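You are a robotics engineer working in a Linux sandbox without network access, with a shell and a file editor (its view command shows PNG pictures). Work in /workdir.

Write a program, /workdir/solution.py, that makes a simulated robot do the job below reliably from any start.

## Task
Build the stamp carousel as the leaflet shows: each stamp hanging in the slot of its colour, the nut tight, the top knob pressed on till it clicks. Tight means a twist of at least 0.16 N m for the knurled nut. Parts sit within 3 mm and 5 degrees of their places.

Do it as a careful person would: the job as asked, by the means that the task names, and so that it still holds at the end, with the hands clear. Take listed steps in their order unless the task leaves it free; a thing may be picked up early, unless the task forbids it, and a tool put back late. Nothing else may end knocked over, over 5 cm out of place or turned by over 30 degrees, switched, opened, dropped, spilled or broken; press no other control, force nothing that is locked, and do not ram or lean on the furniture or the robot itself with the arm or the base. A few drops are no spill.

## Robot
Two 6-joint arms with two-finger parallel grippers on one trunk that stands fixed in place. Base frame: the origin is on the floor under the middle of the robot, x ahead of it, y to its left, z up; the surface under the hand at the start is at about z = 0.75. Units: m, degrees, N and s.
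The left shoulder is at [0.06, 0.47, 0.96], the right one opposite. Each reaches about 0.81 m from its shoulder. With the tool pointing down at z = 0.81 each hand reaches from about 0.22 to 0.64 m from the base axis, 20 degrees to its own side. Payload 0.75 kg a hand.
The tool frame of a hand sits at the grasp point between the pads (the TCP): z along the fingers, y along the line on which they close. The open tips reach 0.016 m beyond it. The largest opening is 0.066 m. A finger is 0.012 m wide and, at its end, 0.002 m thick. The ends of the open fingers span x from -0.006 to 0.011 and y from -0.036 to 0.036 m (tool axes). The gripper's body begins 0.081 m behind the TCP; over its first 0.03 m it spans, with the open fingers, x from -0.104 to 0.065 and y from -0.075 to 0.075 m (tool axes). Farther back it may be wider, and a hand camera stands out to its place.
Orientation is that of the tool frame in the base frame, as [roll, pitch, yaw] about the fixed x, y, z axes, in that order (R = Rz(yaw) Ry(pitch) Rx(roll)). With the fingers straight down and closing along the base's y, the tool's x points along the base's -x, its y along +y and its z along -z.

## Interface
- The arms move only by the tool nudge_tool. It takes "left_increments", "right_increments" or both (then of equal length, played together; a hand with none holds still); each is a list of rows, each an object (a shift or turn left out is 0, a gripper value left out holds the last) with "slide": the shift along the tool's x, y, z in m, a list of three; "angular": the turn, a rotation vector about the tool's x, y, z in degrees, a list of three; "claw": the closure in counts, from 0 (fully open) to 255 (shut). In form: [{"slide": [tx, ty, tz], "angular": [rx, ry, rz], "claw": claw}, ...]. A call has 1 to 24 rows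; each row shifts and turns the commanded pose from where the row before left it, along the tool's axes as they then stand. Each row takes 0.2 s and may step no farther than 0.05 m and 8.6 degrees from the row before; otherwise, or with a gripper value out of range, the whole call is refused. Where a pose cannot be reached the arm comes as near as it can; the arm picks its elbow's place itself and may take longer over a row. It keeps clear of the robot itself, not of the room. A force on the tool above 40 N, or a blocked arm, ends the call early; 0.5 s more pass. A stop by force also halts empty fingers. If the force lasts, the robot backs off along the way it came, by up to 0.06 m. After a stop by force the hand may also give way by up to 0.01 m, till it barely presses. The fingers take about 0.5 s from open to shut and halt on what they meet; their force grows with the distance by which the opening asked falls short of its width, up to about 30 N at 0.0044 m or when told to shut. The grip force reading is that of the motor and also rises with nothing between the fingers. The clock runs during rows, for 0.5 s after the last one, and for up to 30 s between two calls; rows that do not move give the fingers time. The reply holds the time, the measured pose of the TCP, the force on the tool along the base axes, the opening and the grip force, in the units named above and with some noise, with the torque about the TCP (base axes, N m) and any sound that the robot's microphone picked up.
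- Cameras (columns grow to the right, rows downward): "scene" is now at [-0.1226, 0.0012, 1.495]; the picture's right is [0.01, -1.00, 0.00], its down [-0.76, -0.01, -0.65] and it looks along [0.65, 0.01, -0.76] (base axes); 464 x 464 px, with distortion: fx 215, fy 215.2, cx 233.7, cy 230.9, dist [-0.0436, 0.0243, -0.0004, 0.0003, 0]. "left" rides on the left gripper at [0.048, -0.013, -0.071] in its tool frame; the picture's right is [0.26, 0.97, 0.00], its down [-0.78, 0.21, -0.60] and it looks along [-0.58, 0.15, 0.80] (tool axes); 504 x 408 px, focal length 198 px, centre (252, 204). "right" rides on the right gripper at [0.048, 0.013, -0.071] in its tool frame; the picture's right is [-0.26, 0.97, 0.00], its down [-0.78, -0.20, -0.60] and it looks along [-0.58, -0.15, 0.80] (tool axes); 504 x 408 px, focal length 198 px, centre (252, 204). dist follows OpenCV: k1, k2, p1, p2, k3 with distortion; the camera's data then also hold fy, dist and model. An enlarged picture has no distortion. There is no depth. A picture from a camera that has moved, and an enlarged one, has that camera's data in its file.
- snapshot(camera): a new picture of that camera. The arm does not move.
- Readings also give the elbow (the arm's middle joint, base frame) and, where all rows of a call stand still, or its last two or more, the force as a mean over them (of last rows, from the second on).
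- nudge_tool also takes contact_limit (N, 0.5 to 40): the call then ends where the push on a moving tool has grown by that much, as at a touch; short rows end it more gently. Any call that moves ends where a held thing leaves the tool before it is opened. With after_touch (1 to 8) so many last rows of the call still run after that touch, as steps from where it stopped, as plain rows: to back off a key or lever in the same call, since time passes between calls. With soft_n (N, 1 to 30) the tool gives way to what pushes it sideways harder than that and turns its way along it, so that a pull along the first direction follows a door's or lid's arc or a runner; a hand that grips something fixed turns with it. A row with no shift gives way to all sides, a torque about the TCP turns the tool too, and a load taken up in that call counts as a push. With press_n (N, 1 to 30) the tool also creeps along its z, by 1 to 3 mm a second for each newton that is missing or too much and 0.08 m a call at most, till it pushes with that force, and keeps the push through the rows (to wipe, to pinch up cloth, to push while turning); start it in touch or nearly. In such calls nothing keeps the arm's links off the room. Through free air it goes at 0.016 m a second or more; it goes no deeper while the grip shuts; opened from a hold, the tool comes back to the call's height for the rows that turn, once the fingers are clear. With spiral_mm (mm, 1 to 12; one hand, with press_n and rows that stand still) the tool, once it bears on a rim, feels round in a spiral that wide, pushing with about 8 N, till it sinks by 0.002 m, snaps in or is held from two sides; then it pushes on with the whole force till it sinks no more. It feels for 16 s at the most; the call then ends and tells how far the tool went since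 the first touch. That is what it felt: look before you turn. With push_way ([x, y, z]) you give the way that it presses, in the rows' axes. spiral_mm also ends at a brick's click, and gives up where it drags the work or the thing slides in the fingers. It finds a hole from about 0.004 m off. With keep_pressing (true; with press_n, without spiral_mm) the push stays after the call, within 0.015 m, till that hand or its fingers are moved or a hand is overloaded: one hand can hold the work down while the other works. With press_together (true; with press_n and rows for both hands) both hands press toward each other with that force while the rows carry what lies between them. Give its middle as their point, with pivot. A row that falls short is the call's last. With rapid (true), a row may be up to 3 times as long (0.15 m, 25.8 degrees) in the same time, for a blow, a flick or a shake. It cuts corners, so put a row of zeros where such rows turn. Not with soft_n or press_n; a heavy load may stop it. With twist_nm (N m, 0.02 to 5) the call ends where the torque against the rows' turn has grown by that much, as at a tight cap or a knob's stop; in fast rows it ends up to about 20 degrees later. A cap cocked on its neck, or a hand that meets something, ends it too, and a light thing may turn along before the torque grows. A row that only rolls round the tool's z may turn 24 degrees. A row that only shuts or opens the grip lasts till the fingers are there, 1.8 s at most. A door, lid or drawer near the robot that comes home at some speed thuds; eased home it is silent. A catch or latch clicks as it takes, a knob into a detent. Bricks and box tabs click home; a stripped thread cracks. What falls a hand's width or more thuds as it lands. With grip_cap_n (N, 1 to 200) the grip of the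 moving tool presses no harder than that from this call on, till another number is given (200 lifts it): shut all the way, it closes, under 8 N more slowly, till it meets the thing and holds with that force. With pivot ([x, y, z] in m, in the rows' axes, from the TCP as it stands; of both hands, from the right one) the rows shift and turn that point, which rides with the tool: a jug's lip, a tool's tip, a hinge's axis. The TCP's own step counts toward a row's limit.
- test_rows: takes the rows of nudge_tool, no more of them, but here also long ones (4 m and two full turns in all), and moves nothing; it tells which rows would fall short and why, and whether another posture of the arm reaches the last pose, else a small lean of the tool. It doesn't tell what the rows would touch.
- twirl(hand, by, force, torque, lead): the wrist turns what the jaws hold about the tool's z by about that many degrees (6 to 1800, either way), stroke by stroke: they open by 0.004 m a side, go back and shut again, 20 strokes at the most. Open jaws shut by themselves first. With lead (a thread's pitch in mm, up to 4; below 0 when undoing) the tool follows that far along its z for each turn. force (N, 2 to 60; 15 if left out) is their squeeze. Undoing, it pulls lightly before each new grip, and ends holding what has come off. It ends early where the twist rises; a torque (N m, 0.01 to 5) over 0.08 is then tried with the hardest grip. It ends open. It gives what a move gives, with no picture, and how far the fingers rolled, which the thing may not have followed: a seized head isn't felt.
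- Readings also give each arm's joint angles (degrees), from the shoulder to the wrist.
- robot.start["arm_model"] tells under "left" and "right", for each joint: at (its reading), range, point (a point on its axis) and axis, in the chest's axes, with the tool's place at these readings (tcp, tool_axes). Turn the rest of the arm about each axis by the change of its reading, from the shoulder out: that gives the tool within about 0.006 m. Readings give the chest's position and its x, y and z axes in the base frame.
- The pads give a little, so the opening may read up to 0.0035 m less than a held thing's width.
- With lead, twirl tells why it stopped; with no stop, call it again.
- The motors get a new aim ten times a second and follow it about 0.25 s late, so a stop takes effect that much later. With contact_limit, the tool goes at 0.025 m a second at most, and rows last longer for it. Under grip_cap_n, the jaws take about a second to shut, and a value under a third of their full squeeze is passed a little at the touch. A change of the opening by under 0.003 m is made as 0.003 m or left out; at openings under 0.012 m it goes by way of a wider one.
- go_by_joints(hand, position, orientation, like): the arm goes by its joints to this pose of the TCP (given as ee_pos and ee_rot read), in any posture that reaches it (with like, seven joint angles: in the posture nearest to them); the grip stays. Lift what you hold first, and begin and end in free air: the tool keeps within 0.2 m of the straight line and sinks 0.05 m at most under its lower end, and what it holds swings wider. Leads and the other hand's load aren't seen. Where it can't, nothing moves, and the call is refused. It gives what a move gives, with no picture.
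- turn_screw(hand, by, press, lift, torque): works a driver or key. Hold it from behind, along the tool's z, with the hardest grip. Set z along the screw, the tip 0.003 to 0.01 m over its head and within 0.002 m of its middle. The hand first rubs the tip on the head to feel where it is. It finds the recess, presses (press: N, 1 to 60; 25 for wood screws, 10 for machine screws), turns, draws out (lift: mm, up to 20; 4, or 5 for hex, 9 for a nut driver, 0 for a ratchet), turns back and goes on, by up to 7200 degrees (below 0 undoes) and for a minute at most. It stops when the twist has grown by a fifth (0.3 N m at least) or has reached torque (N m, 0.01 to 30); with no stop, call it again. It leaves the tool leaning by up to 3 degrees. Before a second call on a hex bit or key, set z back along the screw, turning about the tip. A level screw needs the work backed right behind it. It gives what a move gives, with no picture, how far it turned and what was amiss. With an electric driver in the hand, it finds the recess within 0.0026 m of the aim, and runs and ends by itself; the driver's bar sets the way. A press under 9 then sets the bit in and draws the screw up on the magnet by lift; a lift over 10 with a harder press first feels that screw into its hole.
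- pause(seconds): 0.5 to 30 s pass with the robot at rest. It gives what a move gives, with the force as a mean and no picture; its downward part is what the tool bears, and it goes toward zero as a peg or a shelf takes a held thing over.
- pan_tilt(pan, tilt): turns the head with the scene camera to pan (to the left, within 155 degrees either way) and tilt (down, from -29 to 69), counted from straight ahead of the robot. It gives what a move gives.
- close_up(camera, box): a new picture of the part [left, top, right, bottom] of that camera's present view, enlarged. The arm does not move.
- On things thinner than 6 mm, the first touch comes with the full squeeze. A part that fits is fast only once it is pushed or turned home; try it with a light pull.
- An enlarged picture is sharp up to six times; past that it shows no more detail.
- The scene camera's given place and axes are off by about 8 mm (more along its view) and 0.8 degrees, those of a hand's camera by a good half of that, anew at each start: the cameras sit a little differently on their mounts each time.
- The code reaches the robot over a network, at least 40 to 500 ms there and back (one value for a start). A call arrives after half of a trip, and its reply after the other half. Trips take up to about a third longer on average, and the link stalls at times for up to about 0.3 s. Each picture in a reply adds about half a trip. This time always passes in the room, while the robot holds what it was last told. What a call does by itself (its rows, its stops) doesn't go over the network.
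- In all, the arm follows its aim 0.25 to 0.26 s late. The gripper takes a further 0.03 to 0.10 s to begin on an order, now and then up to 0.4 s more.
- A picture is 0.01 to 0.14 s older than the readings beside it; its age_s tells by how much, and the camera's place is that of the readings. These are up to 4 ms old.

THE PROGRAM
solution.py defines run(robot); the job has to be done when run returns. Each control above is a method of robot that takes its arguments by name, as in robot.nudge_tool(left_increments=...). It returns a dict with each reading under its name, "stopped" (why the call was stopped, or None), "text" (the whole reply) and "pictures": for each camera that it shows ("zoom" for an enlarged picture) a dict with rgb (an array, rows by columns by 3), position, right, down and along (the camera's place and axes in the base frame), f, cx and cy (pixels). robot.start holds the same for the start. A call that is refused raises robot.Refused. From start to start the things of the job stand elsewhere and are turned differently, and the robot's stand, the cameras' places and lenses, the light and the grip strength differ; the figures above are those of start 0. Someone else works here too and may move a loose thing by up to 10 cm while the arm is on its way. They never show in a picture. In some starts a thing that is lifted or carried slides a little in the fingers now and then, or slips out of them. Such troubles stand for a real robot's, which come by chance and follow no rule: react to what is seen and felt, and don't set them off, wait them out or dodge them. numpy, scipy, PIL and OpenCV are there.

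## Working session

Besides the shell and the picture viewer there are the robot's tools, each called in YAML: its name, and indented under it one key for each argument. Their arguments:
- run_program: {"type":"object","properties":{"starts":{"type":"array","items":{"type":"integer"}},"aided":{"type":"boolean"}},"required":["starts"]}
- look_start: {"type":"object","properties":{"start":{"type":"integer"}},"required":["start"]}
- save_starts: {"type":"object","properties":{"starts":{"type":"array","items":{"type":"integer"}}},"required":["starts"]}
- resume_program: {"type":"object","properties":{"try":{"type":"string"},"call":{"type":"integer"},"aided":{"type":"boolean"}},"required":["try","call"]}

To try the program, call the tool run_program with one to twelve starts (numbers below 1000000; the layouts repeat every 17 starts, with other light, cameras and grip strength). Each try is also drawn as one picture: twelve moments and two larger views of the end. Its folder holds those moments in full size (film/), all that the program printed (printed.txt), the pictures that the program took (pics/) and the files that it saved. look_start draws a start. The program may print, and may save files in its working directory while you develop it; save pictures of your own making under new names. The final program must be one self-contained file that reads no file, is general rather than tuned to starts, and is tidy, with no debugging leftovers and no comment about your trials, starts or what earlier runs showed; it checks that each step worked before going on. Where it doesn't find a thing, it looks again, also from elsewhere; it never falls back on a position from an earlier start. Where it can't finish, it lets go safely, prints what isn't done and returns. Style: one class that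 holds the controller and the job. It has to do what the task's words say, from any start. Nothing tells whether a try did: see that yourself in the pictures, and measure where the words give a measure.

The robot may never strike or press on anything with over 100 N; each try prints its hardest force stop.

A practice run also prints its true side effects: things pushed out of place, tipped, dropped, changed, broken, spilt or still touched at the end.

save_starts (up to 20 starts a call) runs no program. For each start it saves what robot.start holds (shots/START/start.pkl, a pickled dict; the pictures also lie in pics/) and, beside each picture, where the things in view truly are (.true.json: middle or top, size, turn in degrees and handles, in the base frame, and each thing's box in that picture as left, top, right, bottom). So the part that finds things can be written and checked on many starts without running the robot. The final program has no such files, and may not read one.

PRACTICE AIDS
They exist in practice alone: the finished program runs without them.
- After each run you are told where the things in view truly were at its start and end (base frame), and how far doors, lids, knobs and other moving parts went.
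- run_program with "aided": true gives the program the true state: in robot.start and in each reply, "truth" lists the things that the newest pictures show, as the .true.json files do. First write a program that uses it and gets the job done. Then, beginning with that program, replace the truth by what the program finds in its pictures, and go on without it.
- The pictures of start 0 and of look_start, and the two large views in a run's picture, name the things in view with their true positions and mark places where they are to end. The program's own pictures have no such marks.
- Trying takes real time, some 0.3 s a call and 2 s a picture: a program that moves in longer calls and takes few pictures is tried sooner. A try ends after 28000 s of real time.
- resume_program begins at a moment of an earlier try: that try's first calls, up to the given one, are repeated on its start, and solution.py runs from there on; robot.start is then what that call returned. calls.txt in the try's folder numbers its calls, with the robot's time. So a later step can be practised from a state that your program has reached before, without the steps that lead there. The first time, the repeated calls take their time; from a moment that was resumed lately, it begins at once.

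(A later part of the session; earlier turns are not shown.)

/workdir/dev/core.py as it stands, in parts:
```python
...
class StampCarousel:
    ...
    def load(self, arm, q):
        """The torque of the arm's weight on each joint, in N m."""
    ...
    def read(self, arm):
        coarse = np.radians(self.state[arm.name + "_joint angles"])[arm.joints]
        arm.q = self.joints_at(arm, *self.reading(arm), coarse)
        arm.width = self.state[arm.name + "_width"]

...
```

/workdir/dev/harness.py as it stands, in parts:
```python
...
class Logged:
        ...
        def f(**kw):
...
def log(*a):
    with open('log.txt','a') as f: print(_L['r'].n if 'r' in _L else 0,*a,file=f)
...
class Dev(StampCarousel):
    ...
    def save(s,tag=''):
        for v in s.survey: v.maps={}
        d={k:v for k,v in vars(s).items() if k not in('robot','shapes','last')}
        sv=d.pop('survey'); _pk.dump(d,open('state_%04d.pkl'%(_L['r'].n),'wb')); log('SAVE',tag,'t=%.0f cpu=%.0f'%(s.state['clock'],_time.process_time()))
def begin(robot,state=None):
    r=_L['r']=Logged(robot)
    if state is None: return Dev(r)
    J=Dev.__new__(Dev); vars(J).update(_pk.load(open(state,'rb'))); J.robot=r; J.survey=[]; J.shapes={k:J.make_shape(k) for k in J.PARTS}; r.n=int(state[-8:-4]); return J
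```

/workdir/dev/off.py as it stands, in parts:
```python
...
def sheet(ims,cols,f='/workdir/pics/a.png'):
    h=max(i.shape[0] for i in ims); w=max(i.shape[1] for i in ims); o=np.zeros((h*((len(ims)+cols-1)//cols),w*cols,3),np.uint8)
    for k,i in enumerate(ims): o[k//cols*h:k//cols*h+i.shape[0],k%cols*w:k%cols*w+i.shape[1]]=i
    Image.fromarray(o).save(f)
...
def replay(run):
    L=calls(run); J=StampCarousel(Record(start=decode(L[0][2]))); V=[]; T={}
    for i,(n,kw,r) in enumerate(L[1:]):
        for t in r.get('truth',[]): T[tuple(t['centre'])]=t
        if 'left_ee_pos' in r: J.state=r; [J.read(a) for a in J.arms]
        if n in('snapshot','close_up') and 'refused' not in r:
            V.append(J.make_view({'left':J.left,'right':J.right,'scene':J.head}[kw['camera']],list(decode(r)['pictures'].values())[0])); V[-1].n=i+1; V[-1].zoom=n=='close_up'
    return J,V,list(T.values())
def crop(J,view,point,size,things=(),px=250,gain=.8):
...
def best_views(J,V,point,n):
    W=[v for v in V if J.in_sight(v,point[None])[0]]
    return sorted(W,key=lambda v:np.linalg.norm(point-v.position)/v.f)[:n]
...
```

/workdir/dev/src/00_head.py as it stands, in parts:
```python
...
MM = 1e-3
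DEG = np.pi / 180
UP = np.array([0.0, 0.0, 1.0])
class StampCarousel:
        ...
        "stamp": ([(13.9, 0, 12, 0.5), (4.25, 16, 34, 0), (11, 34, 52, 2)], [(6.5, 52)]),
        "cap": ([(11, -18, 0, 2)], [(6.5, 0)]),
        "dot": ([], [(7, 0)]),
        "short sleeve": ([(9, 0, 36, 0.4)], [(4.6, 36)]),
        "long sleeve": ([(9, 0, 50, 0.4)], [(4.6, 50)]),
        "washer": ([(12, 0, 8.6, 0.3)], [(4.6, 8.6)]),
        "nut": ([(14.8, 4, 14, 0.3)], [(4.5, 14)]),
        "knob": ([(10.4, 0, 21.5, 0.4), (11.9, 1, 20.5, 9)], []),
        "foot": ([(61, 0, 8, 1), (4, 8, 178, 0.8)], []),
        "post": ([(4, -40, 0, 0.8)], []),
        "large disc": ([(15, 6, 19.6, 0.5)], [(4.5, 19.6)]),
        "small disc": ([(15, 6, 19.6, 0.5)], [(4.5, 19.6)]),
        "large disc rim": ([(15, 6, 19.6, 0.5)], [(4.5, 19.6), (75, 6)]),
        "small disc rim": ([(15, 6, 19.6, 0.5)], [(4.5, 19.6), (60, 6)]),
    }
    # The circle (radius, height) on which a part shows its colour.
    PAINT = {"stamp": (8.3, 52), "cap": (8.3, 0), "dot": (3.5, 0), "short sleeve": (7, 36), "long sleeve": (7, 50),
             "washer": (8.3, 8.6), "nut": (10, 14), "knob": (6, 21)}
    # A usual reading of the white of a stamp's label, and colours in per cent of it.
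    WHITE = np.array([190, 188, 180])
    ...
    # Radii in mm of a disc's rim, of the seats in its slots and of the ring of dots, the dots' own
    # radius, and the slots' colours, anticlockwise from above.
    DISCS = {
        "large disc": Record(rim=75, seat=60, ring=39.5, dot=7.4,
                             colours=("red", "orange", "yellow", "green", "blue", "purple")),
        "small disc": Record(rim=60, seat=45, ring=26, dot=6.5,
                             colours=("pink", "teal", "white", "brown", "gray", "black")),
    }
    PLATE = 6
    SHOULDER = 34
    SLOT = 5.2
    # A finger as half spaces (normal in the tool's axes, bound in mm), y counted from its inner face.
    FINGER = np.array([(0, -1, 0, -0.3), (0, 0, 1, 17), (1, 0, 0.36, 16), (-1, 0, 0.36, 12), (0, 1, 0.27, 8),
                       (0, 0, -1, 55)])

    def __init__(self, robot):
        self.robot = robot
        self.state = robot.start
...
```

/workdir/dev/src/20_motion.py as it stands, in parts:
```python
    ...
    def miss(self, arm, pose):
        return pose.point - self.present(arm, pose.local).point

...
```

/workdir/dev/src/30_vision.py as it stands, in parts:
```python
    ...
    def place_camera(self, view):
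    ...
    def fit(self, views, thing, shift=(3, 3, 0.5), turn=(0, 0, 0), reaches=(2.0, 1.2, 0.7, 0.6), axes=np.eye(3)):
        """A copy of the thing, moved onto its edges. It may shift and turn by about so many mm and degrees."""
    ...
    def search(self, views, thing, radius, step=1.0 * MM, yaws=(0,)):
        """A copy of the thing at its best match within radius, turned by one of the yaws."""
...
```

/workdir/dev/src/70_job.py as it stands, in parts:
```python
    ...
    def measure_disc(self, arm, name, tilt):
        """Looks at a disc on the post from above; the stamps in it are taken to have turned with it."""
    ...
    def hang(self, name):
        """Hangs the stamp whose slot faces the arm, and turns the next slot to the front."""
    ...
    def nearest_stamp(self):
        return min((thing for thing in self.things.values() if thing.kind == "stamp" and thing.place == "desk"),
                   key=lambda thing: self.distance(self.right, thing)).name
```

```bash
cd /workdir; cat dev/src/70_job.py dev/harness.py dev/e3.py dev/build.py; ls runs/016_start34 runs/016_start34/dbg; cat runs/016_start33/log.txt | head -50
```

```text
    # ------------------------------------------------------------------ parts on the post

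    def seat_of(self, name):
        """Where a part of the stack comes to rest."""
        below = self.STACK[:self.STACK.index(name)]
        return self.things["foot"].position + UP * (8 * MM + sum(self.shapes[part].height for part in below))

    def tip(self):
        return self.things["foot"].position + UP * self.shapes["foot"].height

    def worker(self, name, points):
        """The arm for work at these points and the tilt it needs: the part's own arm, unless that has to tilt much."""
        thing = self.things[name]
        tilts = {arm.name: self.tilt_for(arm, thing.kind, points(arm)) for arm in self.arms}
        arm = min(self.arms, key=lambda arm: self.distance(arm, thing))
        if tilts[arm.name] > max(self.EASY_TILT, min(tilts.values()) + 6):
            arm = self.other(arm)
        return arm, tilts[arm.name]

    def find_tip(self, arm, tilt):
        """The top of the post as this arm's camera sees it from two sides."""
        views, post = [], self.make_thing("post", self.tip(), "foot")
        for aside in (0.02, -0.02):
            pose = self.pose(arm, post.position + UP * 0.03, self.bare(tilt, 16 * MM))
            self.travel(arm, self.within_reach(arm, self.shifted(pose, pose.rotation[:, 1] * aside)))
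            views.append(self.close_look(arm, post))
        post = self.confirm(views, post)
        if post is None:
            self.things["foot"].place = "lost"
            raise RuntimeError("the foot is not where it was")
        return post.position

    def thread(self, name):
        """Puts a part with a hole over the post and lowers it as far as the hand can go."""
        height = self.shapes[name].height
        arm, tilt = self.worker(name, lambda arm: [self.tip() + UP * 8 * MM])
        tip = self.find_tip(arm, tilt)
        self.fetch(arm, name, tilt)
        self.travel(arm, self.pose(arm, tip + UP * 8 * MM, arm.held), margin=0.012)
        self.measure_hold(arm)
        point = self.enter(arm, tip)
        palm = (arm.held.point[2] + 0.074) / -arm.held.up[2]
        bottom = max(self.seat_of(name)[2] + MM, tip[2] - palm)
        self.move(arm, self.pose(arm, np.r_[point[:2], bottom], arm.held), pace=6 * MM)
        thing = arm.held.thing
        self.release(arm, "post", tip[2] + 0.03 - bottom - height)
        thing.position, thing.rotation = self.seat_of(name), self.upright(thing.rotation)

    def enter(self, arm, tip, depth=7 * MM):
        """Lowers the held part over the tip of the post, feeling around if it does not go on. Returns where it did."""
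        around = [radius * np.array([np.cos(angle), np.sin(angle), 0]) for radius, count in ((0, 1), (1.2, 6), (2.4, 10))
                  for angle in np.arange(count) * 2 * np.pi / count]
        for offset in around:
            point = tip + offset * MM
            self.move(arm, self.pose(arm, point + UP * 3 * MM, arm.held), pace=4 * MM, tolerance=0.4 * MM)
            goal = self.pose(arm, point - UP * depth, arm.held)
            self.move(arm, goal, pace=2.5 * MM)
            if -self.miss(arm, goal)[2] < depth / 2:
                return self.present(arm, goal.local).point
        raise RuntimeError(f"the {arm.held.thing.name} does not go onto the post")

    # ------------------------------------------------------------------ stamps

    def hanging(self, disc, slot, radius=None):
        """Where the base of a stamp is that hangs in a slot, at its seat or radius mm from the post."""
        return self.slot_point(disc, slot, radius or self.DISCS[disc.kind].seat) - UP * self.SHOULDER * MM

    def bearing_of(self, arm, disc, slot):
        """The angle from the side of the disc that faces the arm to a slot, anticlockwise."""
        way, front = self.hanging(disc, slot) - disc.position, arm.shoulder - disc.position
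        return np.angle(complex(*way[:2]) / complex(*front[:2]))

    def measure_disc(self, arm, name, tilt):
        """Looks at a disc on the post from above; the stamps in it are taken to have turned with it."""
        disc = self.things[name]
        front = self.unit((arm.shoulder - disc.position) * [1, 1, 0])
        self.open_to(arm, self.OPENING)
        self.travel(arm, self.viewpoint(arm, disc.position + front * 0.02, tilt, 0, 0.1, 0.02))
        view = self.close_look(arm, disc)
        found = self.confirm([view], disc, tilt=1.5)
        if found is None:
            raise RuntimeError(f"the {name} is not in its place")
        self.name_slots([view], found)
        self.turn_disc(found)
        return view

    def turn_disc(self, disc):
        self.things[disc.name] = disc
        for slot, colour in enumerate(self.DISCS[disc.name].colours):
            if self.things[colour].place == "slot":
                self.things[colour].position, self.things[colour].rotation = self.hanging(disc, slot), np.eye(3)

    def swing(self, arm, disc, slot, angle):
        """Turns the disc by the held stamp in this slot, then lowers the stamp onto its seat and lets go."""
        seat, poses = self.DISCS[disc.name].seat, []
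        turned = Record(**vars(disc))
        for share in np.linspace(0, 1, int(abs(angle) / (6 * DEG)) + 2):
            turned.rotation = disc.rotation @ self.spin(UP * angle * share)
            poses.append(self.pose(arm, self.hanging(turned, slot, seat - 0.5) + UP * 3 * MM, arm.held))
        self.follow(arm, poses, rest=1)
        self.move(arm, self.shifted(poses[-1], -UP * 4 * MM), pace=2 * MM)
        self.release(arm, "slot", 0.03)
        self.turn_disc(turned)

    def hang(self, name):
        """Hangs the stamp whose slot faces the arm, and turns the next slot to the front."""
        model, centre = self.DISCS[name], self.seat_of(name)
        arm, tilt = self.worker(model.colours[0] if False else self.nearest_stamp(), lambda arm: [
            centre + self.unit((arm.shoulder - centre) * [1, 1, 0]) * 0.8 * model.seat * MM])
        self.measure_disc(arm, name, tilt)
        disc = self.things[name]
        empty = [slot for slot in range(6) if self.things[model.colours[slot]].place != "slot"]
        slot = min(empty, key=lambda slot: abs(self.bearing_of(arm, disc, slot)))
        self.fetch(arm, model.colours[slot], tilt)
        lift = UP * 4 * MM
        self.travel(arm, self.pose(arm, self.hanging(disc, slot, model.rim + 22) + lift, arm.held), margin=0.01)
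        self.measure_hold(arm)
        self.move(arm, self.pose(arm, self.hanging(disc, slot, model.rim + 8) + lift, arm.held), tolerance=0.8 * MM)
        goal = self.pose(arm, self.hanging(disc, slot, model.seat - 1) + lift, arm.held)
        self.move(arm, goal, pace=3 * MM)
        print("in", self.miss(arm, goal) / MM)
        angle = 28 * DEG - self.bearing_of(arm, disc, slot) if len(empty) > 1 else 0
        self.swing(arm, disc, slot, angle)

    def nearest_stamp(self):
        return min((thing for thing in self.things.values() if thing.kind == "stamp" and thing.place == "desk"),
                   key=lambda thing: self.distance(self.right, thing)).name

import pickle as _pk, time as _time, os as _os, traceback as _tb, glob as _glob
np.set_printoptions(suppress=True,precision=1,linewidth=200)
class Logged:
    """dev only: logs every call"""
    def __init__(s,robot):
        s.r=robot; s.start=robot.start; s.Refused=robot.Refused; s.n=0; s.f=open('calls.pkl','wb'); s.put('start',{},robot.start)
    def put(s,name,kw,r):
        d={k:v for k,v in r.items() if k!='pictures'}
        d['pictures']={c:{k:(cv2.imencode('.png',v)[1] if k=='rgb' else v) for k,v in p.items()} for c,p in r.get('pictures',{}).items()}
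        _pk.dump((name,kw,d),s.f); s.f.flush()
    def __getattr__(s,name):
        def f(**kw):
            s.n+=1
            try: r=getattr(s.r,name)(**kw)
            except s.Refused as e:
                _pk.dump((name,kw,{'refused':str(e)}),s.f); log('REFUSED',name,e); raise
            s.put(name,kw,r)
            x=[l for l in r['text'].split('\n') if not l.startswith(('clock','left_','right_','chest','head','left joints','right joints','pictures'))]
            if x and name not in('snapshot','close_up'): log('TEXT',name,x)
            return r
        return f
_L={}
def log(*a):
    with open('log.txt','a') as f: print(_L['r'].n if 'r' in _L else 0,*a,file=f)
def _overlay(J,view,things,tag):
    im=(255*(view.rgb/255.)**.7).astype(np.uint8)
    for t in things:
        P,_=J.contour(view,t); ok=J.visible(view,t,P)
        for (u,v),o in zip(J.project(view,P),ok):
            if 0<=u<im.shape[1] and 0<=v<im.shape[0]: im[int(v),int(u)]=(0,255,0) if o else (255,0,0)
    cv2.putText(im,'%d %s'%(_L['r'].n,tag),(4,14),0,.5,(255,255,0)); _os.makedirs('dbg',exist_ok=True); cv2.imwrite('dbg/%04d_%s.jpg'%(_L['r'].n,tag.replace(' ','_')),im[...,::-1],[1,92])
def lean(R): return np.degrees(R[:2,2])
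class Dev(StampCarousel):
    def look(s,*a,**k):
        s.last=super().look(*a,**k); return s.last
    def confirm(s,views,thing,*a,**k):
        f=super().confirm(views,thing,*a,**k)
        log('confirm',thing.name,*(('q%.2f'%f.quality,(f.position-thing.position)/MM,lean(f.rotation),'yaw %.1f'%np.degrees(s.angle_of(f.rotation@thing.rotation.T)[2])) if f else ('NONE',)))
        for i,v in enumerate(views[-2:]): _overlay(s,v,[f or thing],'confirm%d %s'%(i,thing.name))
        return f
    def measure_hold(s,arm):
        h=arm.held; p,u=h.point.copy(),h.up.copy()
        try: f=super().measure_hold(arm); log('hold',arm.name,f.name,'q%.2f'%f.quality,'w%.1f'%(arm.width/MM),h.point/MM,'d',(h.point-p)/MM,np.degrees(np.cross(u,h.up))); return f
        finally: _overlay(s,s.last,[h.thing],'hold '+h.thing.name)
    def settle(s,arm,pose,tol):
        n=_L['r'].n; m=s.miss(arm,pose); r=super().settle(arm,pose,tol); log('  settle',m/MM,'->',s.miss(arm,pose)/MM,_L['r'].n-n); return r
    def move(s,arm,pose,*a,**k):
        r=super().move(arm,pose,*a,**k)
        if not k.get('tolerance'): log('  move',pose.point/MM,s.miss(arm,pose)/MM,'F',np.array(s.state[arm.name+'_ft_force']))
        return r
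    def pick(s,arm,name,tilt,*a,**k): log('PICK',arm.name,name,tilt,s.things[name].position/MM); return super().pick(arm,name,tilt,*a,**k)
    def save(s,tag=''):
        for v in s.survey: v.maps={}
        d={k:v for k,v in vars(s).items() if k not in('robot','shapes','last')}
        sv=d.pop('survey'); _pk.dump(d,open('state_%04d.pkl'%(_L['r'].n),'wb')); log('SAVE',tag,'t=%.0f cpu=%.0f'%(s.state['clock'],_time.process_time()))
def begin(robot,state=None):
    r=_L['r']=Logged(robot)
    if state is None: return Dev(r)
    J=Dev.__new__(Dev); vars(J).update(_pk.load(open(state,'rb'))); J.robot=r; J.survey=[]; J.shapes={k:J.make_shape(k) for k in J.PARTS}; r.n=int(state[-8:-4]); return J
def run(robot):
    J=begin(robot)
    for a in J.arms: J.anchor(a)
    J.calibrate(); J.find_small_parts(); J.save('cal')
    try:
        for name in ('short sleeve','large disc'): J.thread(name); J.save(name)
        for k in range(3): J.hang('large disc'); J.save('hang')
        J.measure_disc(J.left,'large disc',5)
    except RuntimeError as e: print(e); log(_tb.format_exc())
import glob,sys
def source(): return ''.join(open(f).read() for f in sorted(glob.glob('/workdir/dev/src/[0-9]*.py')))
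def load():
    open('/workdir/dev/core.py','w').write(source()); sys.path.insert(0,'/workdir/dev'); import core; return core
if __name__=='__main__':
    s=source()
    if len(sys.argv)>1: s+='\n'+open('/workdir/dev/harness.py').read()+'\n'+open(sys.argv[1]).read()
    compile(s,'solution.py','exec'); open('/workdir/solution.py','w').write(s); print(len(s.splitlines()),'lines')
runs/016_start34:
calls.pkl
calls.txt
dbg
film
film.png
log.txt
pics
printed.txt
solution.py
state_0078.pkl
state_0105.pkl
state_0138.pkl

runs/016_start34/dbg:
0083_confirm0_foot.jpg
0083_confirm1_foot.jpg
0087_confirm0_short_sleeve.jpg
0093_hold_short_sleeve.jpg
0096_hold_short_sleeve.jpg
0111_confirm0_foot.jpg
0111_confirm1_foot.jpg
0115_confirm0_large_disc.jpg
0123_hold_large_disc.jpg
0126_hold_large_disc.jpg
0144_confirm0_large_disc.jpg
78 SAVE cal t=128 cpu=23
82 confirm foot q0.69 [-1.5 -1.  -0.3] [-0. -0.] yaw 0.0
84 PICK right short sleeve 0 [ 471.  -120.4  750.1]
88 confirm short sleeve q0.91 [-0.3 -0.1  0.4] [-0.  0.] yaw 0.0
89   settle [ 1.2  0.4 -0.7] -> [ 1.2  0.4 -0.7] 0
92   settle [1.2 1.6 1. ] -> [-0.2 -0.1  0.6] 2
94   move [ 470.2 -120.   770.6] [-1.4 -0.9  0.3] F [ 6.5  4.8 -7.9]
95 hold right short sleeve q0.74 w16.6 [ 3.2  0.4 34. ] d [ 0.5  0.4 -1.8] [-0.  -0.2 -0. ]
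97 hold right short sleeve q0.84 w16.6 [ 3.2  0.5 33.7] d [ 0.1  0.  -0.3] [-0.1 -0.2 -0. ]
98   move [267.9  50.  748.5] [-0.9  1.3 -1.8] F [ -8.2 -22.3   7.6]
101   move [269.1  49.3 781.9] [ 0.1 -0.5  1.5] F [-1.9 -2.  -8. ]
101 PICK left short sleeve 0 [269.1  49.3 750. ]
107 confirm short sleeve q0.93 [0.5 1.  0.2] [-0. -0.] yaw 0.0
109   settle [-1.6  1.  -1.5] -> [-0.1  0.4  0.9] 1
112   settle [ 0.6 -1.1  0.5] -> [ 0.2 -0.5  0.9] 2
114   move [269.7  50.4 770.2] [-0.3  1.   1.6] F [-1.   1.6 -9.3]
115 hold left short sleeve q0.83 w16.4 [ 1.3  0.2 34.6] d [-0.4  0.2 -0.5] [-0.3 -0.1 -0. ]
117 hold left short sleeve q0.70 w16.4 [ 1.4  0.1 34.1] d [ 0.2 -0.1 -0.5] [-0.1 -0.3  0. ]
122   settle [-0.3  1.3  1.9] -> [-0.2 -0.3 -0.5] 4
123   move [416.4 104.8 921. ] [ 0.2  0.3 -1. ] F [ 4.9 -4.2  6.1]
124   move [416.1 104.5 819.9] [-0.7  0.3 -2.6] F [ 3.4 -2.5 10.5]
127   move [416.7 103.5 925.3] [-0.4  1.3  0.9] F [-0.6  1.  -8.6]
127 SAVE short sleeve t=252 cpu=24
131 confirm foot q0.72 [-1.5 -1.3 -0.3] [-0. -0.] yaw 0.0
131 PICK left large disc 0 [384.5 449.8 754.9]
134 confirm large disc q0.89 [ 0.8 -0.5 -0.5] [-0.  0.] yaw -0.0
135   settle [ 0.5  0.3 -0.6] -> [ 0.5  0.3 -0.6] 0
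136   settle [ 0.5  0.1 -1.3] -> [ 0.5  0.1 -1.3] 0
138   move [385.3 448.8 774.5] [0.9 0.7 1.1] F [ -1.1   1.3 -10.5]
139 hold left large disc q0.85 w29.0 [ 1.6  0.1 24.6] d [-1.2  0.1 -0.7] [ 0.1 -0.7 -0. ]
142 hold left large disc q0.78 w28.8 [ 1.6  0.  24.7] d [-0.  -0.1  0.1] [-0.1 -0.  -0. ]
147   settle [-0.4  0.5 -0.2] -> [-0.1 -0.4  0.4] 4
148   move [416.4 104.5 920.9] [ 0.2  0.4 -1.1] F [ 3.  -3.5  3. ]
149   move [416.2 104.1 829.2] [-1.1  0.2 -2.9] F [10.2 -9.8 13.8]
152   move [417.1 104.1 941.4] [0.4 0.9 1.7] F [ 1.4 -1.9 -6.8]
152 SAVE large disc t=303 cpu=25
157 confirm large disc NONE
157 Traceback (most recent call last):
  File "solution.py", line 1374, in run
    for k in range(3): J.hang('large disc'); J.save('hang')
                       ~~~~~~^^^^^^^^^^^^^^
  File "solution.py", line 1288, in hang
    self.measure_disc(arm, name, tilt)
    ~~~~~~~~~~~~~~~~~^^^^^^^^^^^^^^^^^
  File "solution.py", line 1260, in measure_disc
    raise RuntimeError(f"the {name} is not in its place")
RuntimeError: the large disc is not in its place
```

```bash
cd /workdir; cat > dev/m.py <<'E'
import sys,cv2,numpy as np
# montage: python3 dev/m.py cols scale files...
c=int(sys.argv[1]); s=float(sys.argv[2]); ims=[cv2.imread(f) for f in sys.argv[3:]]
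h=max(i.shape[0] for i in ims); w=max(i.shape[1] for i in ims)
ims=[cv2.copyMakeBorder(i,0,h-i.shape[0],0,w-i.shape[1],0) for i in ims]
while len(ims)%c: ims.append(np.zeros_like(ims[0]))
m=np.vstack([np.hstack(ims[k:k+c]) for k in range(0,len(ims),c)])
cv2.imwrite('/workdir/pics/a.png',cv2.resize(m,None,fx=s,fy=s,interpolation=cv2.INTER_AREA))
E
D=runs/016_start34/dbg; python3 dev/m.py 3 0.9 $D/0083_confirm0_foot.jpg $D/0096*.jpg $D/0111_confirm0* $D/0126* $D/0144* runs/016_start33/dbg/0157*
```

```text
(no output)
```

View /workdir/pics/a.png

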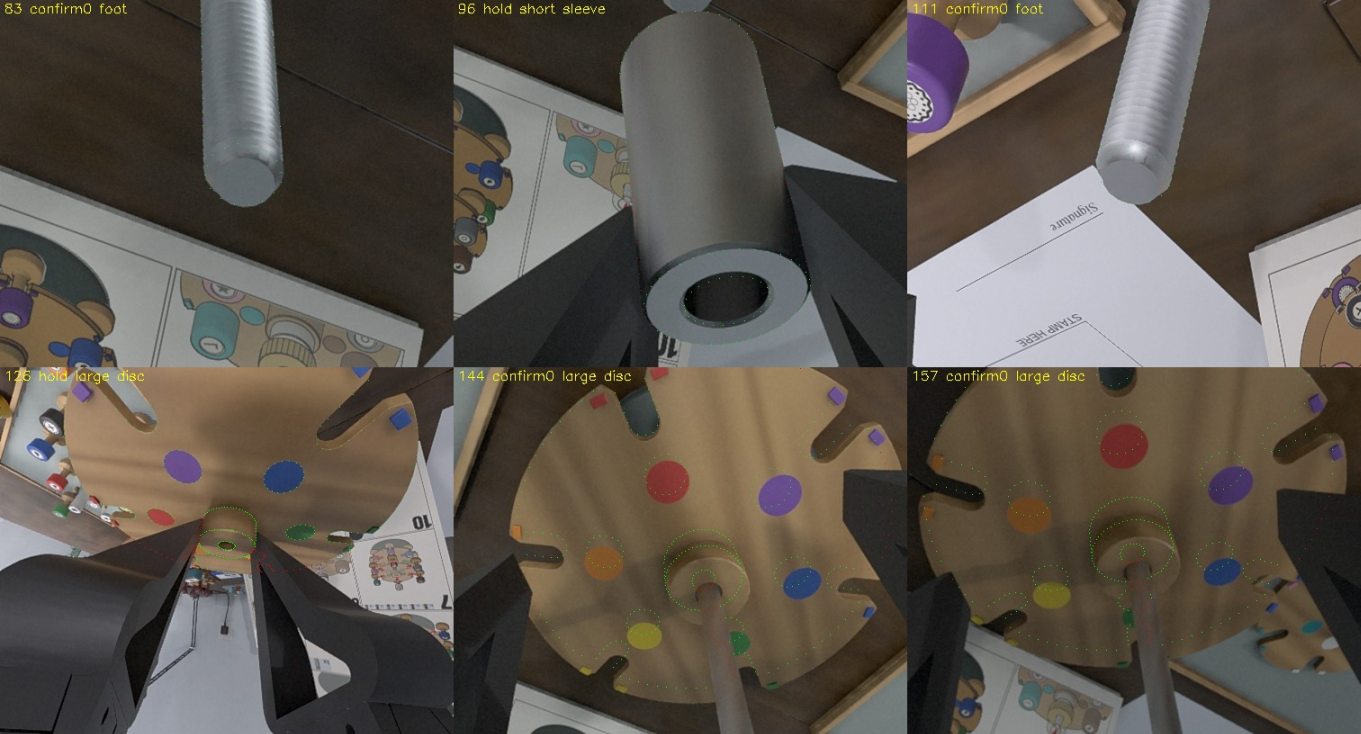

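```bash
cd /workdir; cat dev/off.py; cat dev/dims.py | head -40; cat runs/016_start34/printed.txt | tail -40 | cut -c1-220; ls runs/016_start34/film
```

```text
import sys,pickle,time,json,glob; sys.path.insert(0,'/workdir/dev')
import build; core=build.load()
from core import *
from PIL import Image
np.set_printoptions(suppress=True,precision=2,linewidth=220)
def old(run):
    """job and views from an early exploration run"""
    L=pickle.load(open(run+'/log.pkl','rb')); st=dict(L[0][2]); st['pictures']={}
    for c in('left','right','scene'):
        p=json.load(open(f'{run}/pics/000_{c}.json')); p={k:(np.array(v) if isinstance(v,list) else v) for k,v in p.items()}; p['rgb']=np.array(Image.open(f'{run}/pics/000_{c}.png').convert('RGB')); st['pictures'][c]=p
    J=StampCarousel(Record(start=st)); V={}; T={}
    for l in L[1:]:
        for t in l[2].get('truth',[]): T[tuple(t['centre'])]=t
        if 'left_ee_pos' in l[2]:
            J.state=l[2]; [J.read(a) for a in J.arms]
        if l[0] in('snapshot','close_up'):
            p=dict(list(l[6].values())[0]); p['rgb']=np.array(Image.open(run+'/'+l[4]+'.png'))
            V[l[4]]=J.make_view({'left':J.left,'right':J.right,'scene':J.head}[l[1]['camera']],p)
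    return J,V,list(T.values())
def draw(J,view,things,scale=1,gain=1.0,col=None):
    im=cv2.resize(np.clip(255*(view.rgb/255.)**gain,0,255).astype(np.uint8),None,fx=scale,fy=scale,interpolation=cv2.INTER_CUBIC)
    for t in things:
        P,_=J.contour(view,t); ok=J.in_sight(view,P); uv=J.project(view,P)*scale
        for (u,v),o in zip(uv,ok):
            if 0<=u<im.shape[1] and 0<=v<im.shape[0]: im[int(v):int(v)+1,int(u):int(u)+1]=(col or (0,255,0)) if o else (255,0,0)
        if ok.any() and getattr(t,'tag',None): u,v=uv[ok].min(0); cv2.putText(im,t.tag,(int(u),int(v)-2),0,.35,(255,255,0))
    return im
def sheet(ims,cols,f='/workdir/pics/a.png'):
    h=max(i.shape[0] for i in ims); w=max(i.shape[1] for i in ims); o=np.zeros((h*((len(ims)+cols-1)//cols),w*cols,3),np.uint8)
    for k,i in enumerate(ims): o[k//cols*h:k//cols*h+i.shape[0],k%cols*w:k%cols*w+i.shape[1]]=i
    Image.fromarray(o).save(f)
def calls(run):
    out=[]; f=open(run+'/calls.pkl','rb')
    while True:
        try: out.append(pickle.load(f))
        except EOFError: return out
def decode(r):
    r=dict(r); r['pictures']={c:{k:(cv2.imdecode(v,cv2.IMREAD_UNCHANGED) if k=='rgb' else v) for k,v in p.items()} for c,p in r.get('pictures',{}).items()}
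    return r
def replay(run):
    L=calls(run); J=StampCarousel(Record(start=decode(L[0][2]))); V=[]; T={}
    for i,(n,kw,r) in enumerate(L[1:]):
        for t in r.get('truth',[]): T[tuple(t['centre'])]=t
        if 'left_ee_pos' in r: J.state=r; [J.read(a) for a in J.arms]
        if n in('snapshot','close_up') and 'refused' not in r:
            V.append(J.make_view({'left':J.left,'right':J.right,'scene':J.head}[kw['camera']],list(decode(r)['pictures'].values())[0])); V[-1].n=i+1; V[-1].zoom=n=='close_up'
    return J,V,list(T.values())
def crop(J,view,point,size,things=(),px=250,gain=.8):
    d=(point-view.position)@view.rotation[:,2]; r=size*view.f/d; c=J.project(view,point); k=px/(2*r)
    M=np.array([[k,0,px/2-k*(c[0]-.5)-.5],[0,k,px/2-k*(c[1]-.5)-.5]])
    im=cv2.warpAffine(view.rgb,M,(px,px),flags=cv2.INTER_CUBIC); im=(255*(im/255.)**gain).astype(np.uint8)
    for t in things:
        P,_=J.contour(view,t); ok=J.in_sight(view,P); uv=(J.project(view,P)-c)*k+px/2
        for (u,v),o in zip(uv,ok):
            if 0<=u<px and 0<=v<px: im[int(v),int(u)]=(0,255,0) if o else (255,0,0)
    return im
def best_views(J,V,point,n):
    W=[v for v in V if J.in_sight(v,point[None])[0]]
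    return sorted(W,key=lambda v:np.linalg.norm(point-v.position)/v.f)[:n]
def calibrated(run):
    J,V,T=replay(run); E,things,marks=pickle.load(open(run+'/cal.pkl','rb'))
    for a,e in zip(J.arms+[J.head],E): a.errors=e
    for v in V: J.place_camera(v)
    J.things=things
    for m in marks:
        if m.kind=='cap': m.owner.position=m.position-UP*.052
    return J,V,T,marks
from off import *
from scipy.optimize import minimize
def sharp(J,v,t):
    P,A=J.contour(v,t); ok=J.in_sight(v,P)
    if ok.sum()<8: return 0
    P,A=P[ok],A[ok]; im,g=J.layer(v,0); n=J.unit((A@v.rotation)[:,:2]); uv=J.project(v,P)-.5
    s=lambda x:cv2.remap(im,x[None].astype(np.float32),None,cv2.INTER_CUBIC)[0]
    d=np.linalg.norm(s(uv+n*.8)-s(uv-n*.8),axis=1)/1.6
    return np.mean(np.log(1+d/(2*g)))
def refine(items,kind,make,x0,steps=(2,1,.5,.25,.1),turn=(0,0,0),zfree=.1):
    x=np.array(x0,float)
    def setx(x):
        make(x)
        for J in {id(i[0]):i[0] for i in items}.values(): J.shapes[kind]=J.make_shape(kind)
    def score(x): setx(x); return np.mean([sharp(J,v,t) for J,W,t in items for v in W])
    for st in steps:
        for rep in range(2):
            setx(x)
            for it in items: it[2]=it[0].fit(it[1],it[2],(2,2,zfree),turn)
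            for k in range(len(x)):
                c=[x+np.eye(len(x))[k]*st*d for d in(0,-1,1,-2,2)]; x=max(c,key=score)
    print(kind,x,'%.3f'%score(x),[round(float(i[2].quality),2) for i in items][:6]); return x
if __name__=='__main__':
    D=pickle.load(open('dev/cal2.pkl','rb')); C=StampCarousel
    known={'short sleeve':{17:(376,-426,755),19:(320,-98,750)},'long sleeve':{17:(469,-364,755),19:(378,-385,755)},'washer':{17:(532,-412,755),19:(327,-392,755)},'nut':{17:(341,-293,750),19:(415,-432,755)},'knob':{17:(528,-313,755)}}
    ims=[]
    for kind,ps in known.items():
        items=[]
        for s,p in ps.items():
            J,V=D[s][:2]; t=J.make_thing(kind,np.array(p)*MM); items.append([J,best_views(J,V,t.position+UP*J.shapes[kind].height/2,10),t])
        if kind=='knob':
            def make(x): C.PARTS[kind]=([(x[0],0,x[1],.5)],[])
            x0=[12,18]
        else:
            def make(x): C.PARTS[kind]=([(x[0],0,x[1],.3)],[(x[2],x[1])])
            x0={'short sleeve':[9,37,4.7],'long sleeve':[9,51,4.7],'washer':[12,9,4.5],'nut':[15,12,4.3]}[kind]
        refine(items,kind,make,x0)
        J,W,t=items[0]; m=t.position+UP*J.shapes[kind].height/2
        if kind in('nut','knob'): ims+=[crop(J,v,m,.022,[t],px=200,gain=.6) for v in W[:7]]
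    sheet(ims,7)
the large disc is not in its place
00_0s.png
01_21s.png
02_36s.png
03_59s.png
04_76s.png
05_91s.png
06_112s.png
07_145s.png
08_170s.png
09_206s.png
10_231s.png
11_266s.png
```

```bash
cd /workdir; cat >> dev/off.py <<'E'
def resumed(run,state):
    """job with the calibration and things of a checkpoint, and all views of the run"""
    J,V,T=replay(run); d=pickle.load(open(f'{run}/state_{state:04d}.pkl','rb'))
    for a,b in zip(J.arms+[J.head],d['arms']+[d['head']]): a.errors=b.errors
    for v in V: J.place_camera(v)
    J.things=d['things']; return J,V,T
E
cat > dev/t19.py <<'E'
from off import *
ims=[]
for run,st in(('runs/016_start34',138),('runs/016_start33',152)):
    J,V,T=resumed(run,st); foot=J.things['foot']
    p=foot.position+UP*.02
    W=best_views(J,[v for v in V if v.n<78],p,4)
    ims+=[crop(J,v,p,.04,[foot],px=300,gain=.6) for v in W]
    d=J.things['large disc']; v=V[-1]
    for dz in(8,10,12):
        g=Record(**vars(d)); g.position=d.position+UP*dz*MM
        g=J.search([v],g,2*MM,yaws=np.arange(-30,30,2)*DEG); f=J.fit([v],g,(1,1,5),(1.5,1.5,3)); print(f.quality,f.position/MM,foot.position/MM,np.degrees(f.rotation[:2,2]))
sheet(ims,4)
E
OMP_NUM_THREADS=1 python3 dev/t19.py
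```

```text
0.78864825 [494.94 -11.56 805.4 ] [496.31 -11.33 750.26] [-0.39 -0.1 ]
0.7878597 [494.83 -11.69 805.63] [496.31 -11.33 750.26] [-0.28 -0.04]
0.7865962 [494.77 -11.74 805.74] [496.31 -11.33 750.26] [-0.25  0.01]
0.70624006 [417.01 105.61 804.62] [417.9  105.8  750.22] [-0.57 -0.07]
0.72193515 [416.86 105.41 804.86] [417.9  105.8  750.22] [-0.46  0.03]
0.71357644 [416.69 105.16 805.21] [417.9  105.8  750.22] [-0.38  0.14]
```

View /workdir/pics/a.png

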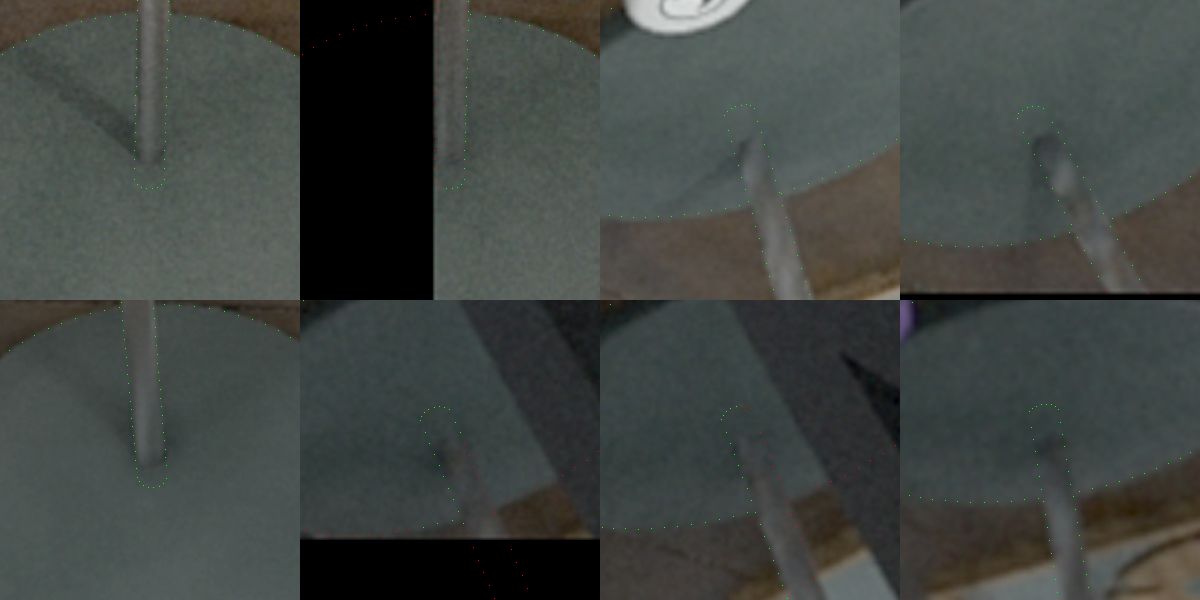

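```bash
cd /workdir; python3 - <<'E'
import re
def sub(f,a,b):
    s=open(f).read(); assert a in s,(f,a); open(f,'w').write(s.replace(a,b))
sub('dev/src/00_head.py','(4, 8, 178, 0.8)','(4, 18, 178, 0.8)')
sub('dev/src/00_head.py','''    "large disc": ([(15, 6, 19.6, 0.5)], [(4.5, 19.6)]),''','''    "large disc": ([(15, 6, 19.8, 0.5)], [(4.5, 19.8)]),''')
sub('dev/src/00_head.py','''    "small disc": ([(15, 6, 19.6, 0.5)], [(4.5, 19.6)]),''','''    "small disc": ([(15, 6, 19.8, 0.5)], [(4.5, 19.8)]),''')
sub('dev/src/00_head.py','    PLATE = 6\n','    DOME = 18\n    PLATE = 6\n')
sub('dev/src/70_job.py','(8 * MM + sum','(self.DOME * MM + sum')
sub('dev/src/70_job.py','model.colours[0] if False else self.nearest_stamp()','self.nearest_stamp()')
sub('dev/src/70_job.py','''        print("in", self.miss(arm, goal) / MM)\n''','')
E
cat > dev/e4.py <<'E'
def run(robot):
    J=begin(robot,'/workdir/runs/016_start34/state_0138.pkl')
    J.things['large disc'].position[2]=.804
    try:
        for k in range(3): J.hang('large disc'); J.save('hang')
        J.measure_disc(J.left,'large disc',5)
    except RuntimeError as e: print(e); log(_tb.format_exc())
E
python3 dev/build.py dev/e4.py; sed -n '134,141p' runs/016_start34/calls.txt | cut -c1-150
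```

```text
1374 lines
134 238.8 s nudge_tool
135 243.7 s nudge_tool
136 244.8 s nudge_tool
137 247.0 s nudge_tool
138 250.9 s nudge_tool
139 252.2 s nudge_tool
140 257.8 s nudge_tool
141 258.7 s nudge_tool
```

resume_program:
  try: "016_start34"
  call: 138
  aided: true

```text
start 34: the program ran to its end; ended at 358 s after 59 calls; force stops 0; side effects: none; picture: runs/017_start34/film.png
truly, at the start (base frame, m): carousel foot middle [0.494, -0.01, 0.839], turned -68.0 degrees; short sleeve middle [0.375, -0.424, 0.773], turned 49.0 degrees; large slotted disc middle [0.472, 0.395, 0.764], turned -88.0 degrees; knob stamp middle [0.428, -0.317, 0.781], turned -70.0 degrees; knob stamp middle [0.381, -0.13, 0.781], turned -174.0 degrees; knob stamp middle [0.513, -0.257, 0.781], turned -16.0 degrees; knob stamp middle [0.458, -0.412, 0.781], turned 74.0 degrees; knob stamp middle [0.397, -0.264, 0.781], turned -150.0 degrees; knob stamp middle [0.525, -0.138, 0.781], turned 23.0 degrees; long sleeve middle [0.469, -0.362, 0.78], turned 140.0 degrees; small slotted disc middle [0.454, 0.24, 0.764], turned -2.0 degrees; knob stamp middle [0.334, -0.207, 0.776], turned -102.0 degrees; knob stamp middle [0.513, -0.201, 0.781], turned -53.0 degrees; knob stamp middle [0.455, -0.145, 0.781], turned -16.0 degrees; knob stamp middle [0.579, -0.322, 0.776], turned 66.0 degrees; knob stamp middle [0.482, -0.306, 0.781], turned 147.0 degrees
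truly, at the end (base frame, m): carousel foot middle [0.493, -0.01, 0.839], turned -68.0 degrees; large slotted disc middle [0.494, -0.01, 0.815], turned -44.0 degrees; knob stamp middle [0.537, -0.051, 0.799], turned 12.0 degrees; knob stamp middle [0.381, -0.13, 0.781], turned -174.0 degrees; knob stamp middle [0.513, -0.257, 0.781], turned -16.0 degrees; knob stamp middle [0.458, -0.412, 0.781], turned 74.0 degrees; knob stamp middle [0.459, -0.201, 0.781], turned -161.0 degrees; knob stamp middle [0.479, -0.067, 0.799], turned 32.0 degrees; long sleeve middle [0.469, -0.362, 0.78], turned 140.0 degrees; small slotted disc middle [0.454, 0.24, 0.764], turned -2.0 degrees; knob stamp middle [0.334, -0.207, 0.776], turned -102.0 degrees; knob stamp middle [0.513, -0.201, 0.781], turned -53.0 degrees; knob stamp middle [0.455, -0.145, 0.781], turned -16.0 degrees; knob stamp middle [0.579, -0.322, 0.776], turned 66.0 degrees; knob stamp middle [0.482, -0.306, 0.781], turned 147.0 degrees; knob stamp middle [0.397, -0.201, 0.781], turned 95.0 degrees
the blue is not where it was
```

```bash
cd /workdir; cat runs/017_start34/log.txt | head -60; ls runs/017_start34/dbg; D=runs/017_start34/dbg; python3 dev/m.py 3 0.8 $D/*large_disc* $D/*hold* $D/*blue*
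```

```text
144 confirm large disc q0.84 [-1.5 -0.1  1.2] [-0.4 -0.1] yaw 0.2
144 PICK right red 2 [ 430.  -318.3  754.9]
147 confirm red q0.93 [ 0.6 -0.3  0.3] [-0. -0.] yaw 0.0
148   settle [-0.3 -0.1  0.3] -> [-0.3 -0.1  0.3] 0
149   settle [-0.   0.1  0.3] -> [-0.   0.1  0.3] 0
151   move [ 430.7 -318.6  775.2] [-1.4 -0.4 -0. ] F [-0.4 -0.2 -8.2]
152 hold right red q0.86 w20.5 [ 2.7  0.3 52.6] d [-0.7  0.3 -0.6] [-0.6 -1.6  0. ]
154 hold right red q0.84 w20.5 [ 2.8  0.3 52.8] d [0.1 0.1 0.2] [-0.2  0.2 -0. ]
156   settle [-1.2  0.6 -0.5] -> [-0.4  0.5 -0.4] 1
157   move [460.5 -59.6 780.9] [-1.4 -0.2 -0.9] F [-19.1 -19.5  -0.6]
159   move [478.9 -68.8 776. ] [-0.7  0.8  0.6] F [-9.  -8.7 -0.5]
162   move [480.7 -68.9 807.7] [-1.2 -0.9 -5.2] F [-6.8 -7.  -6.5]
162 SAVE hang t=299 cpu=1
165 confirm large disc q0.83 [0.5 0.6 0.7] [-1.3 -2.6] yaw 0.7
165 PICK right purple 2 [ 527.5 -139.   755. ]
168 confirm purple q0.74 [-0.  -0.2  0.4] [ 0. -0.] yaw 0.0
169   settle [-0.6  0.1 -0.1] -> [-0.6  0.1 -0.1] 0
172   settle [-0.4  0.3  2.6] -> [-0.7 -0.  -0.4] 2
174   move [ 527.8 -139.7  775.4] [-1.1 -0.3  0.6] F [-3.4 -2.2 -7.6]
175 hold right purple q0.64 w20.5 [ 4.4  0.9 53.7] d [-0.2  0.9 -1.3] [-0.6 -1.3  0. ]
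177 hold right purple q0.80 w20.5 [ 4.6  0.8 52.6] d [ 0.2 -0.1 -1.1] [-0.4 -0.3  0. ]
185   settle [-1.5 -0.1  0.2] -> [-0.   0.5  0.8] 7
186   move [438.3 -26.5 779.9] [0.7 0.3 0.4] F [-22.3 -23.7  -0.6]
188   move [479.2 -68.3 773.9] [-1.3 -0.2 -1.3] F [10.3  8.1  7.5]
191   move [480.7 -68.3 805.5] [-1.6 -0.2 -3.6] F [13.4 12.9 -2.2]
191 SAVE hang t=349 cpu=2
194 confirm large disc q0.85 [-0.6  0.   0.3] [ 0.6 -3.5] yaw 1.4
194 PICK right blue 2 [ 399.1 -265.3  754.8]
197 confirm blue NONE
197 Traceback (most recent call last):
  File "solution.py", line 1372, in run
    for k in range(3): J.hang('large disc'); J.save('hang')
                       ~~~~~~^^^^^^^^^^^^^^
  File "solution.py", line 1293, in hang
    self.fetch(arm, model.colours[slot], tilt)
    ~~~~~~~~~~^^^^^^^^^^^^^^^^^^^^^^^^^^^^^^^^
  File "solution.py", line 1178, in fetch
    self.pick(arm, name, need)
    ~~~~~~~~~^^^^^^^^^^^^^^^^^
  File "solution.py", line 1358, in pick
    def pick(s,arm,name,tilt,*a,**k): log('PICK',arm.name,name,tilt,s.things[name].position/MM); return super().pick(arm,name,tilt,*a,**k)
                                                                                                        ~~~~~~~~~~~~^^^^^^^^^^^^^^^^^^^^^^
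  File "solution.py", line 1073, in pick
    raise RuntimeError(f"the {name} is not where it was")
RuntimeError: the blue is not where it was

0144_confirm0_large_disc.jpg
0147_confirm0_red.jpg
0152_hold_red.jpg
0154_hold_red.jpg
0165_confirm0_large_disc.jpg
0168_confirm0_purple.jpg
0175_hold_purple.jpg
0177_hold_purple.jpg
0194_confirm0_large_disc.jpg
0197_confirm0_blue.jpg
```

View /workdir/pics/a.png

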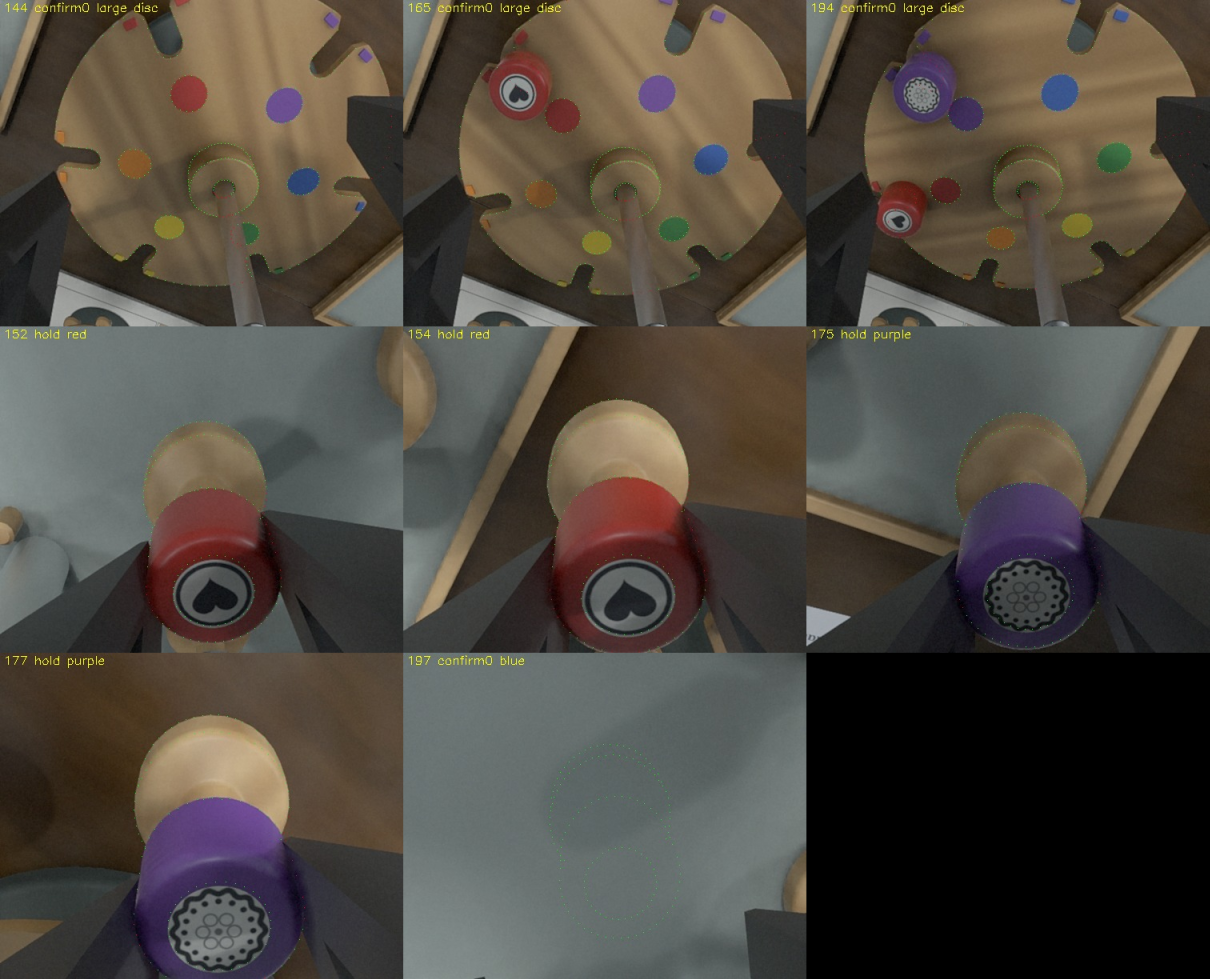

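```bash
cd /workdir; cat > dev/t19.py <<'E'
from off import *
J,V,T=resumed('runs/016_start34',78)
W=[v for v in V if v.n<78]
print([(v.n,v.eye.name,v.zoom) for v in W if v.eye is J.right])
ims=[(255*(v.rgb/255.)**.7).astype(np.uint8) for v in [W[0],W[1]]+[v for v in W if v.eye is J.right][:4:2]]
sheet(ims,2)
E
OMP_NUM_THREADS=1 python3 dev/t19.py
```

```text
[(46, 'right', False), (47, 'right', True), (49, 'right', False), (50, 'right', True), (52, 'right', False), (53, 'right', True), (55, 'right', False), (56, 'right', True), (58, 'right', False), (59, 'right', True), (61, 'right', False), (62, 'right', True), (64, 'right', False), (65, 'right', True), (67, 'right', False), (68, 'right', True), (70, 'right', False), (71, 'right', True), (73, 'right', False), (74, 'right', True), (76, 'right', False), (77, 'right', True)]
```

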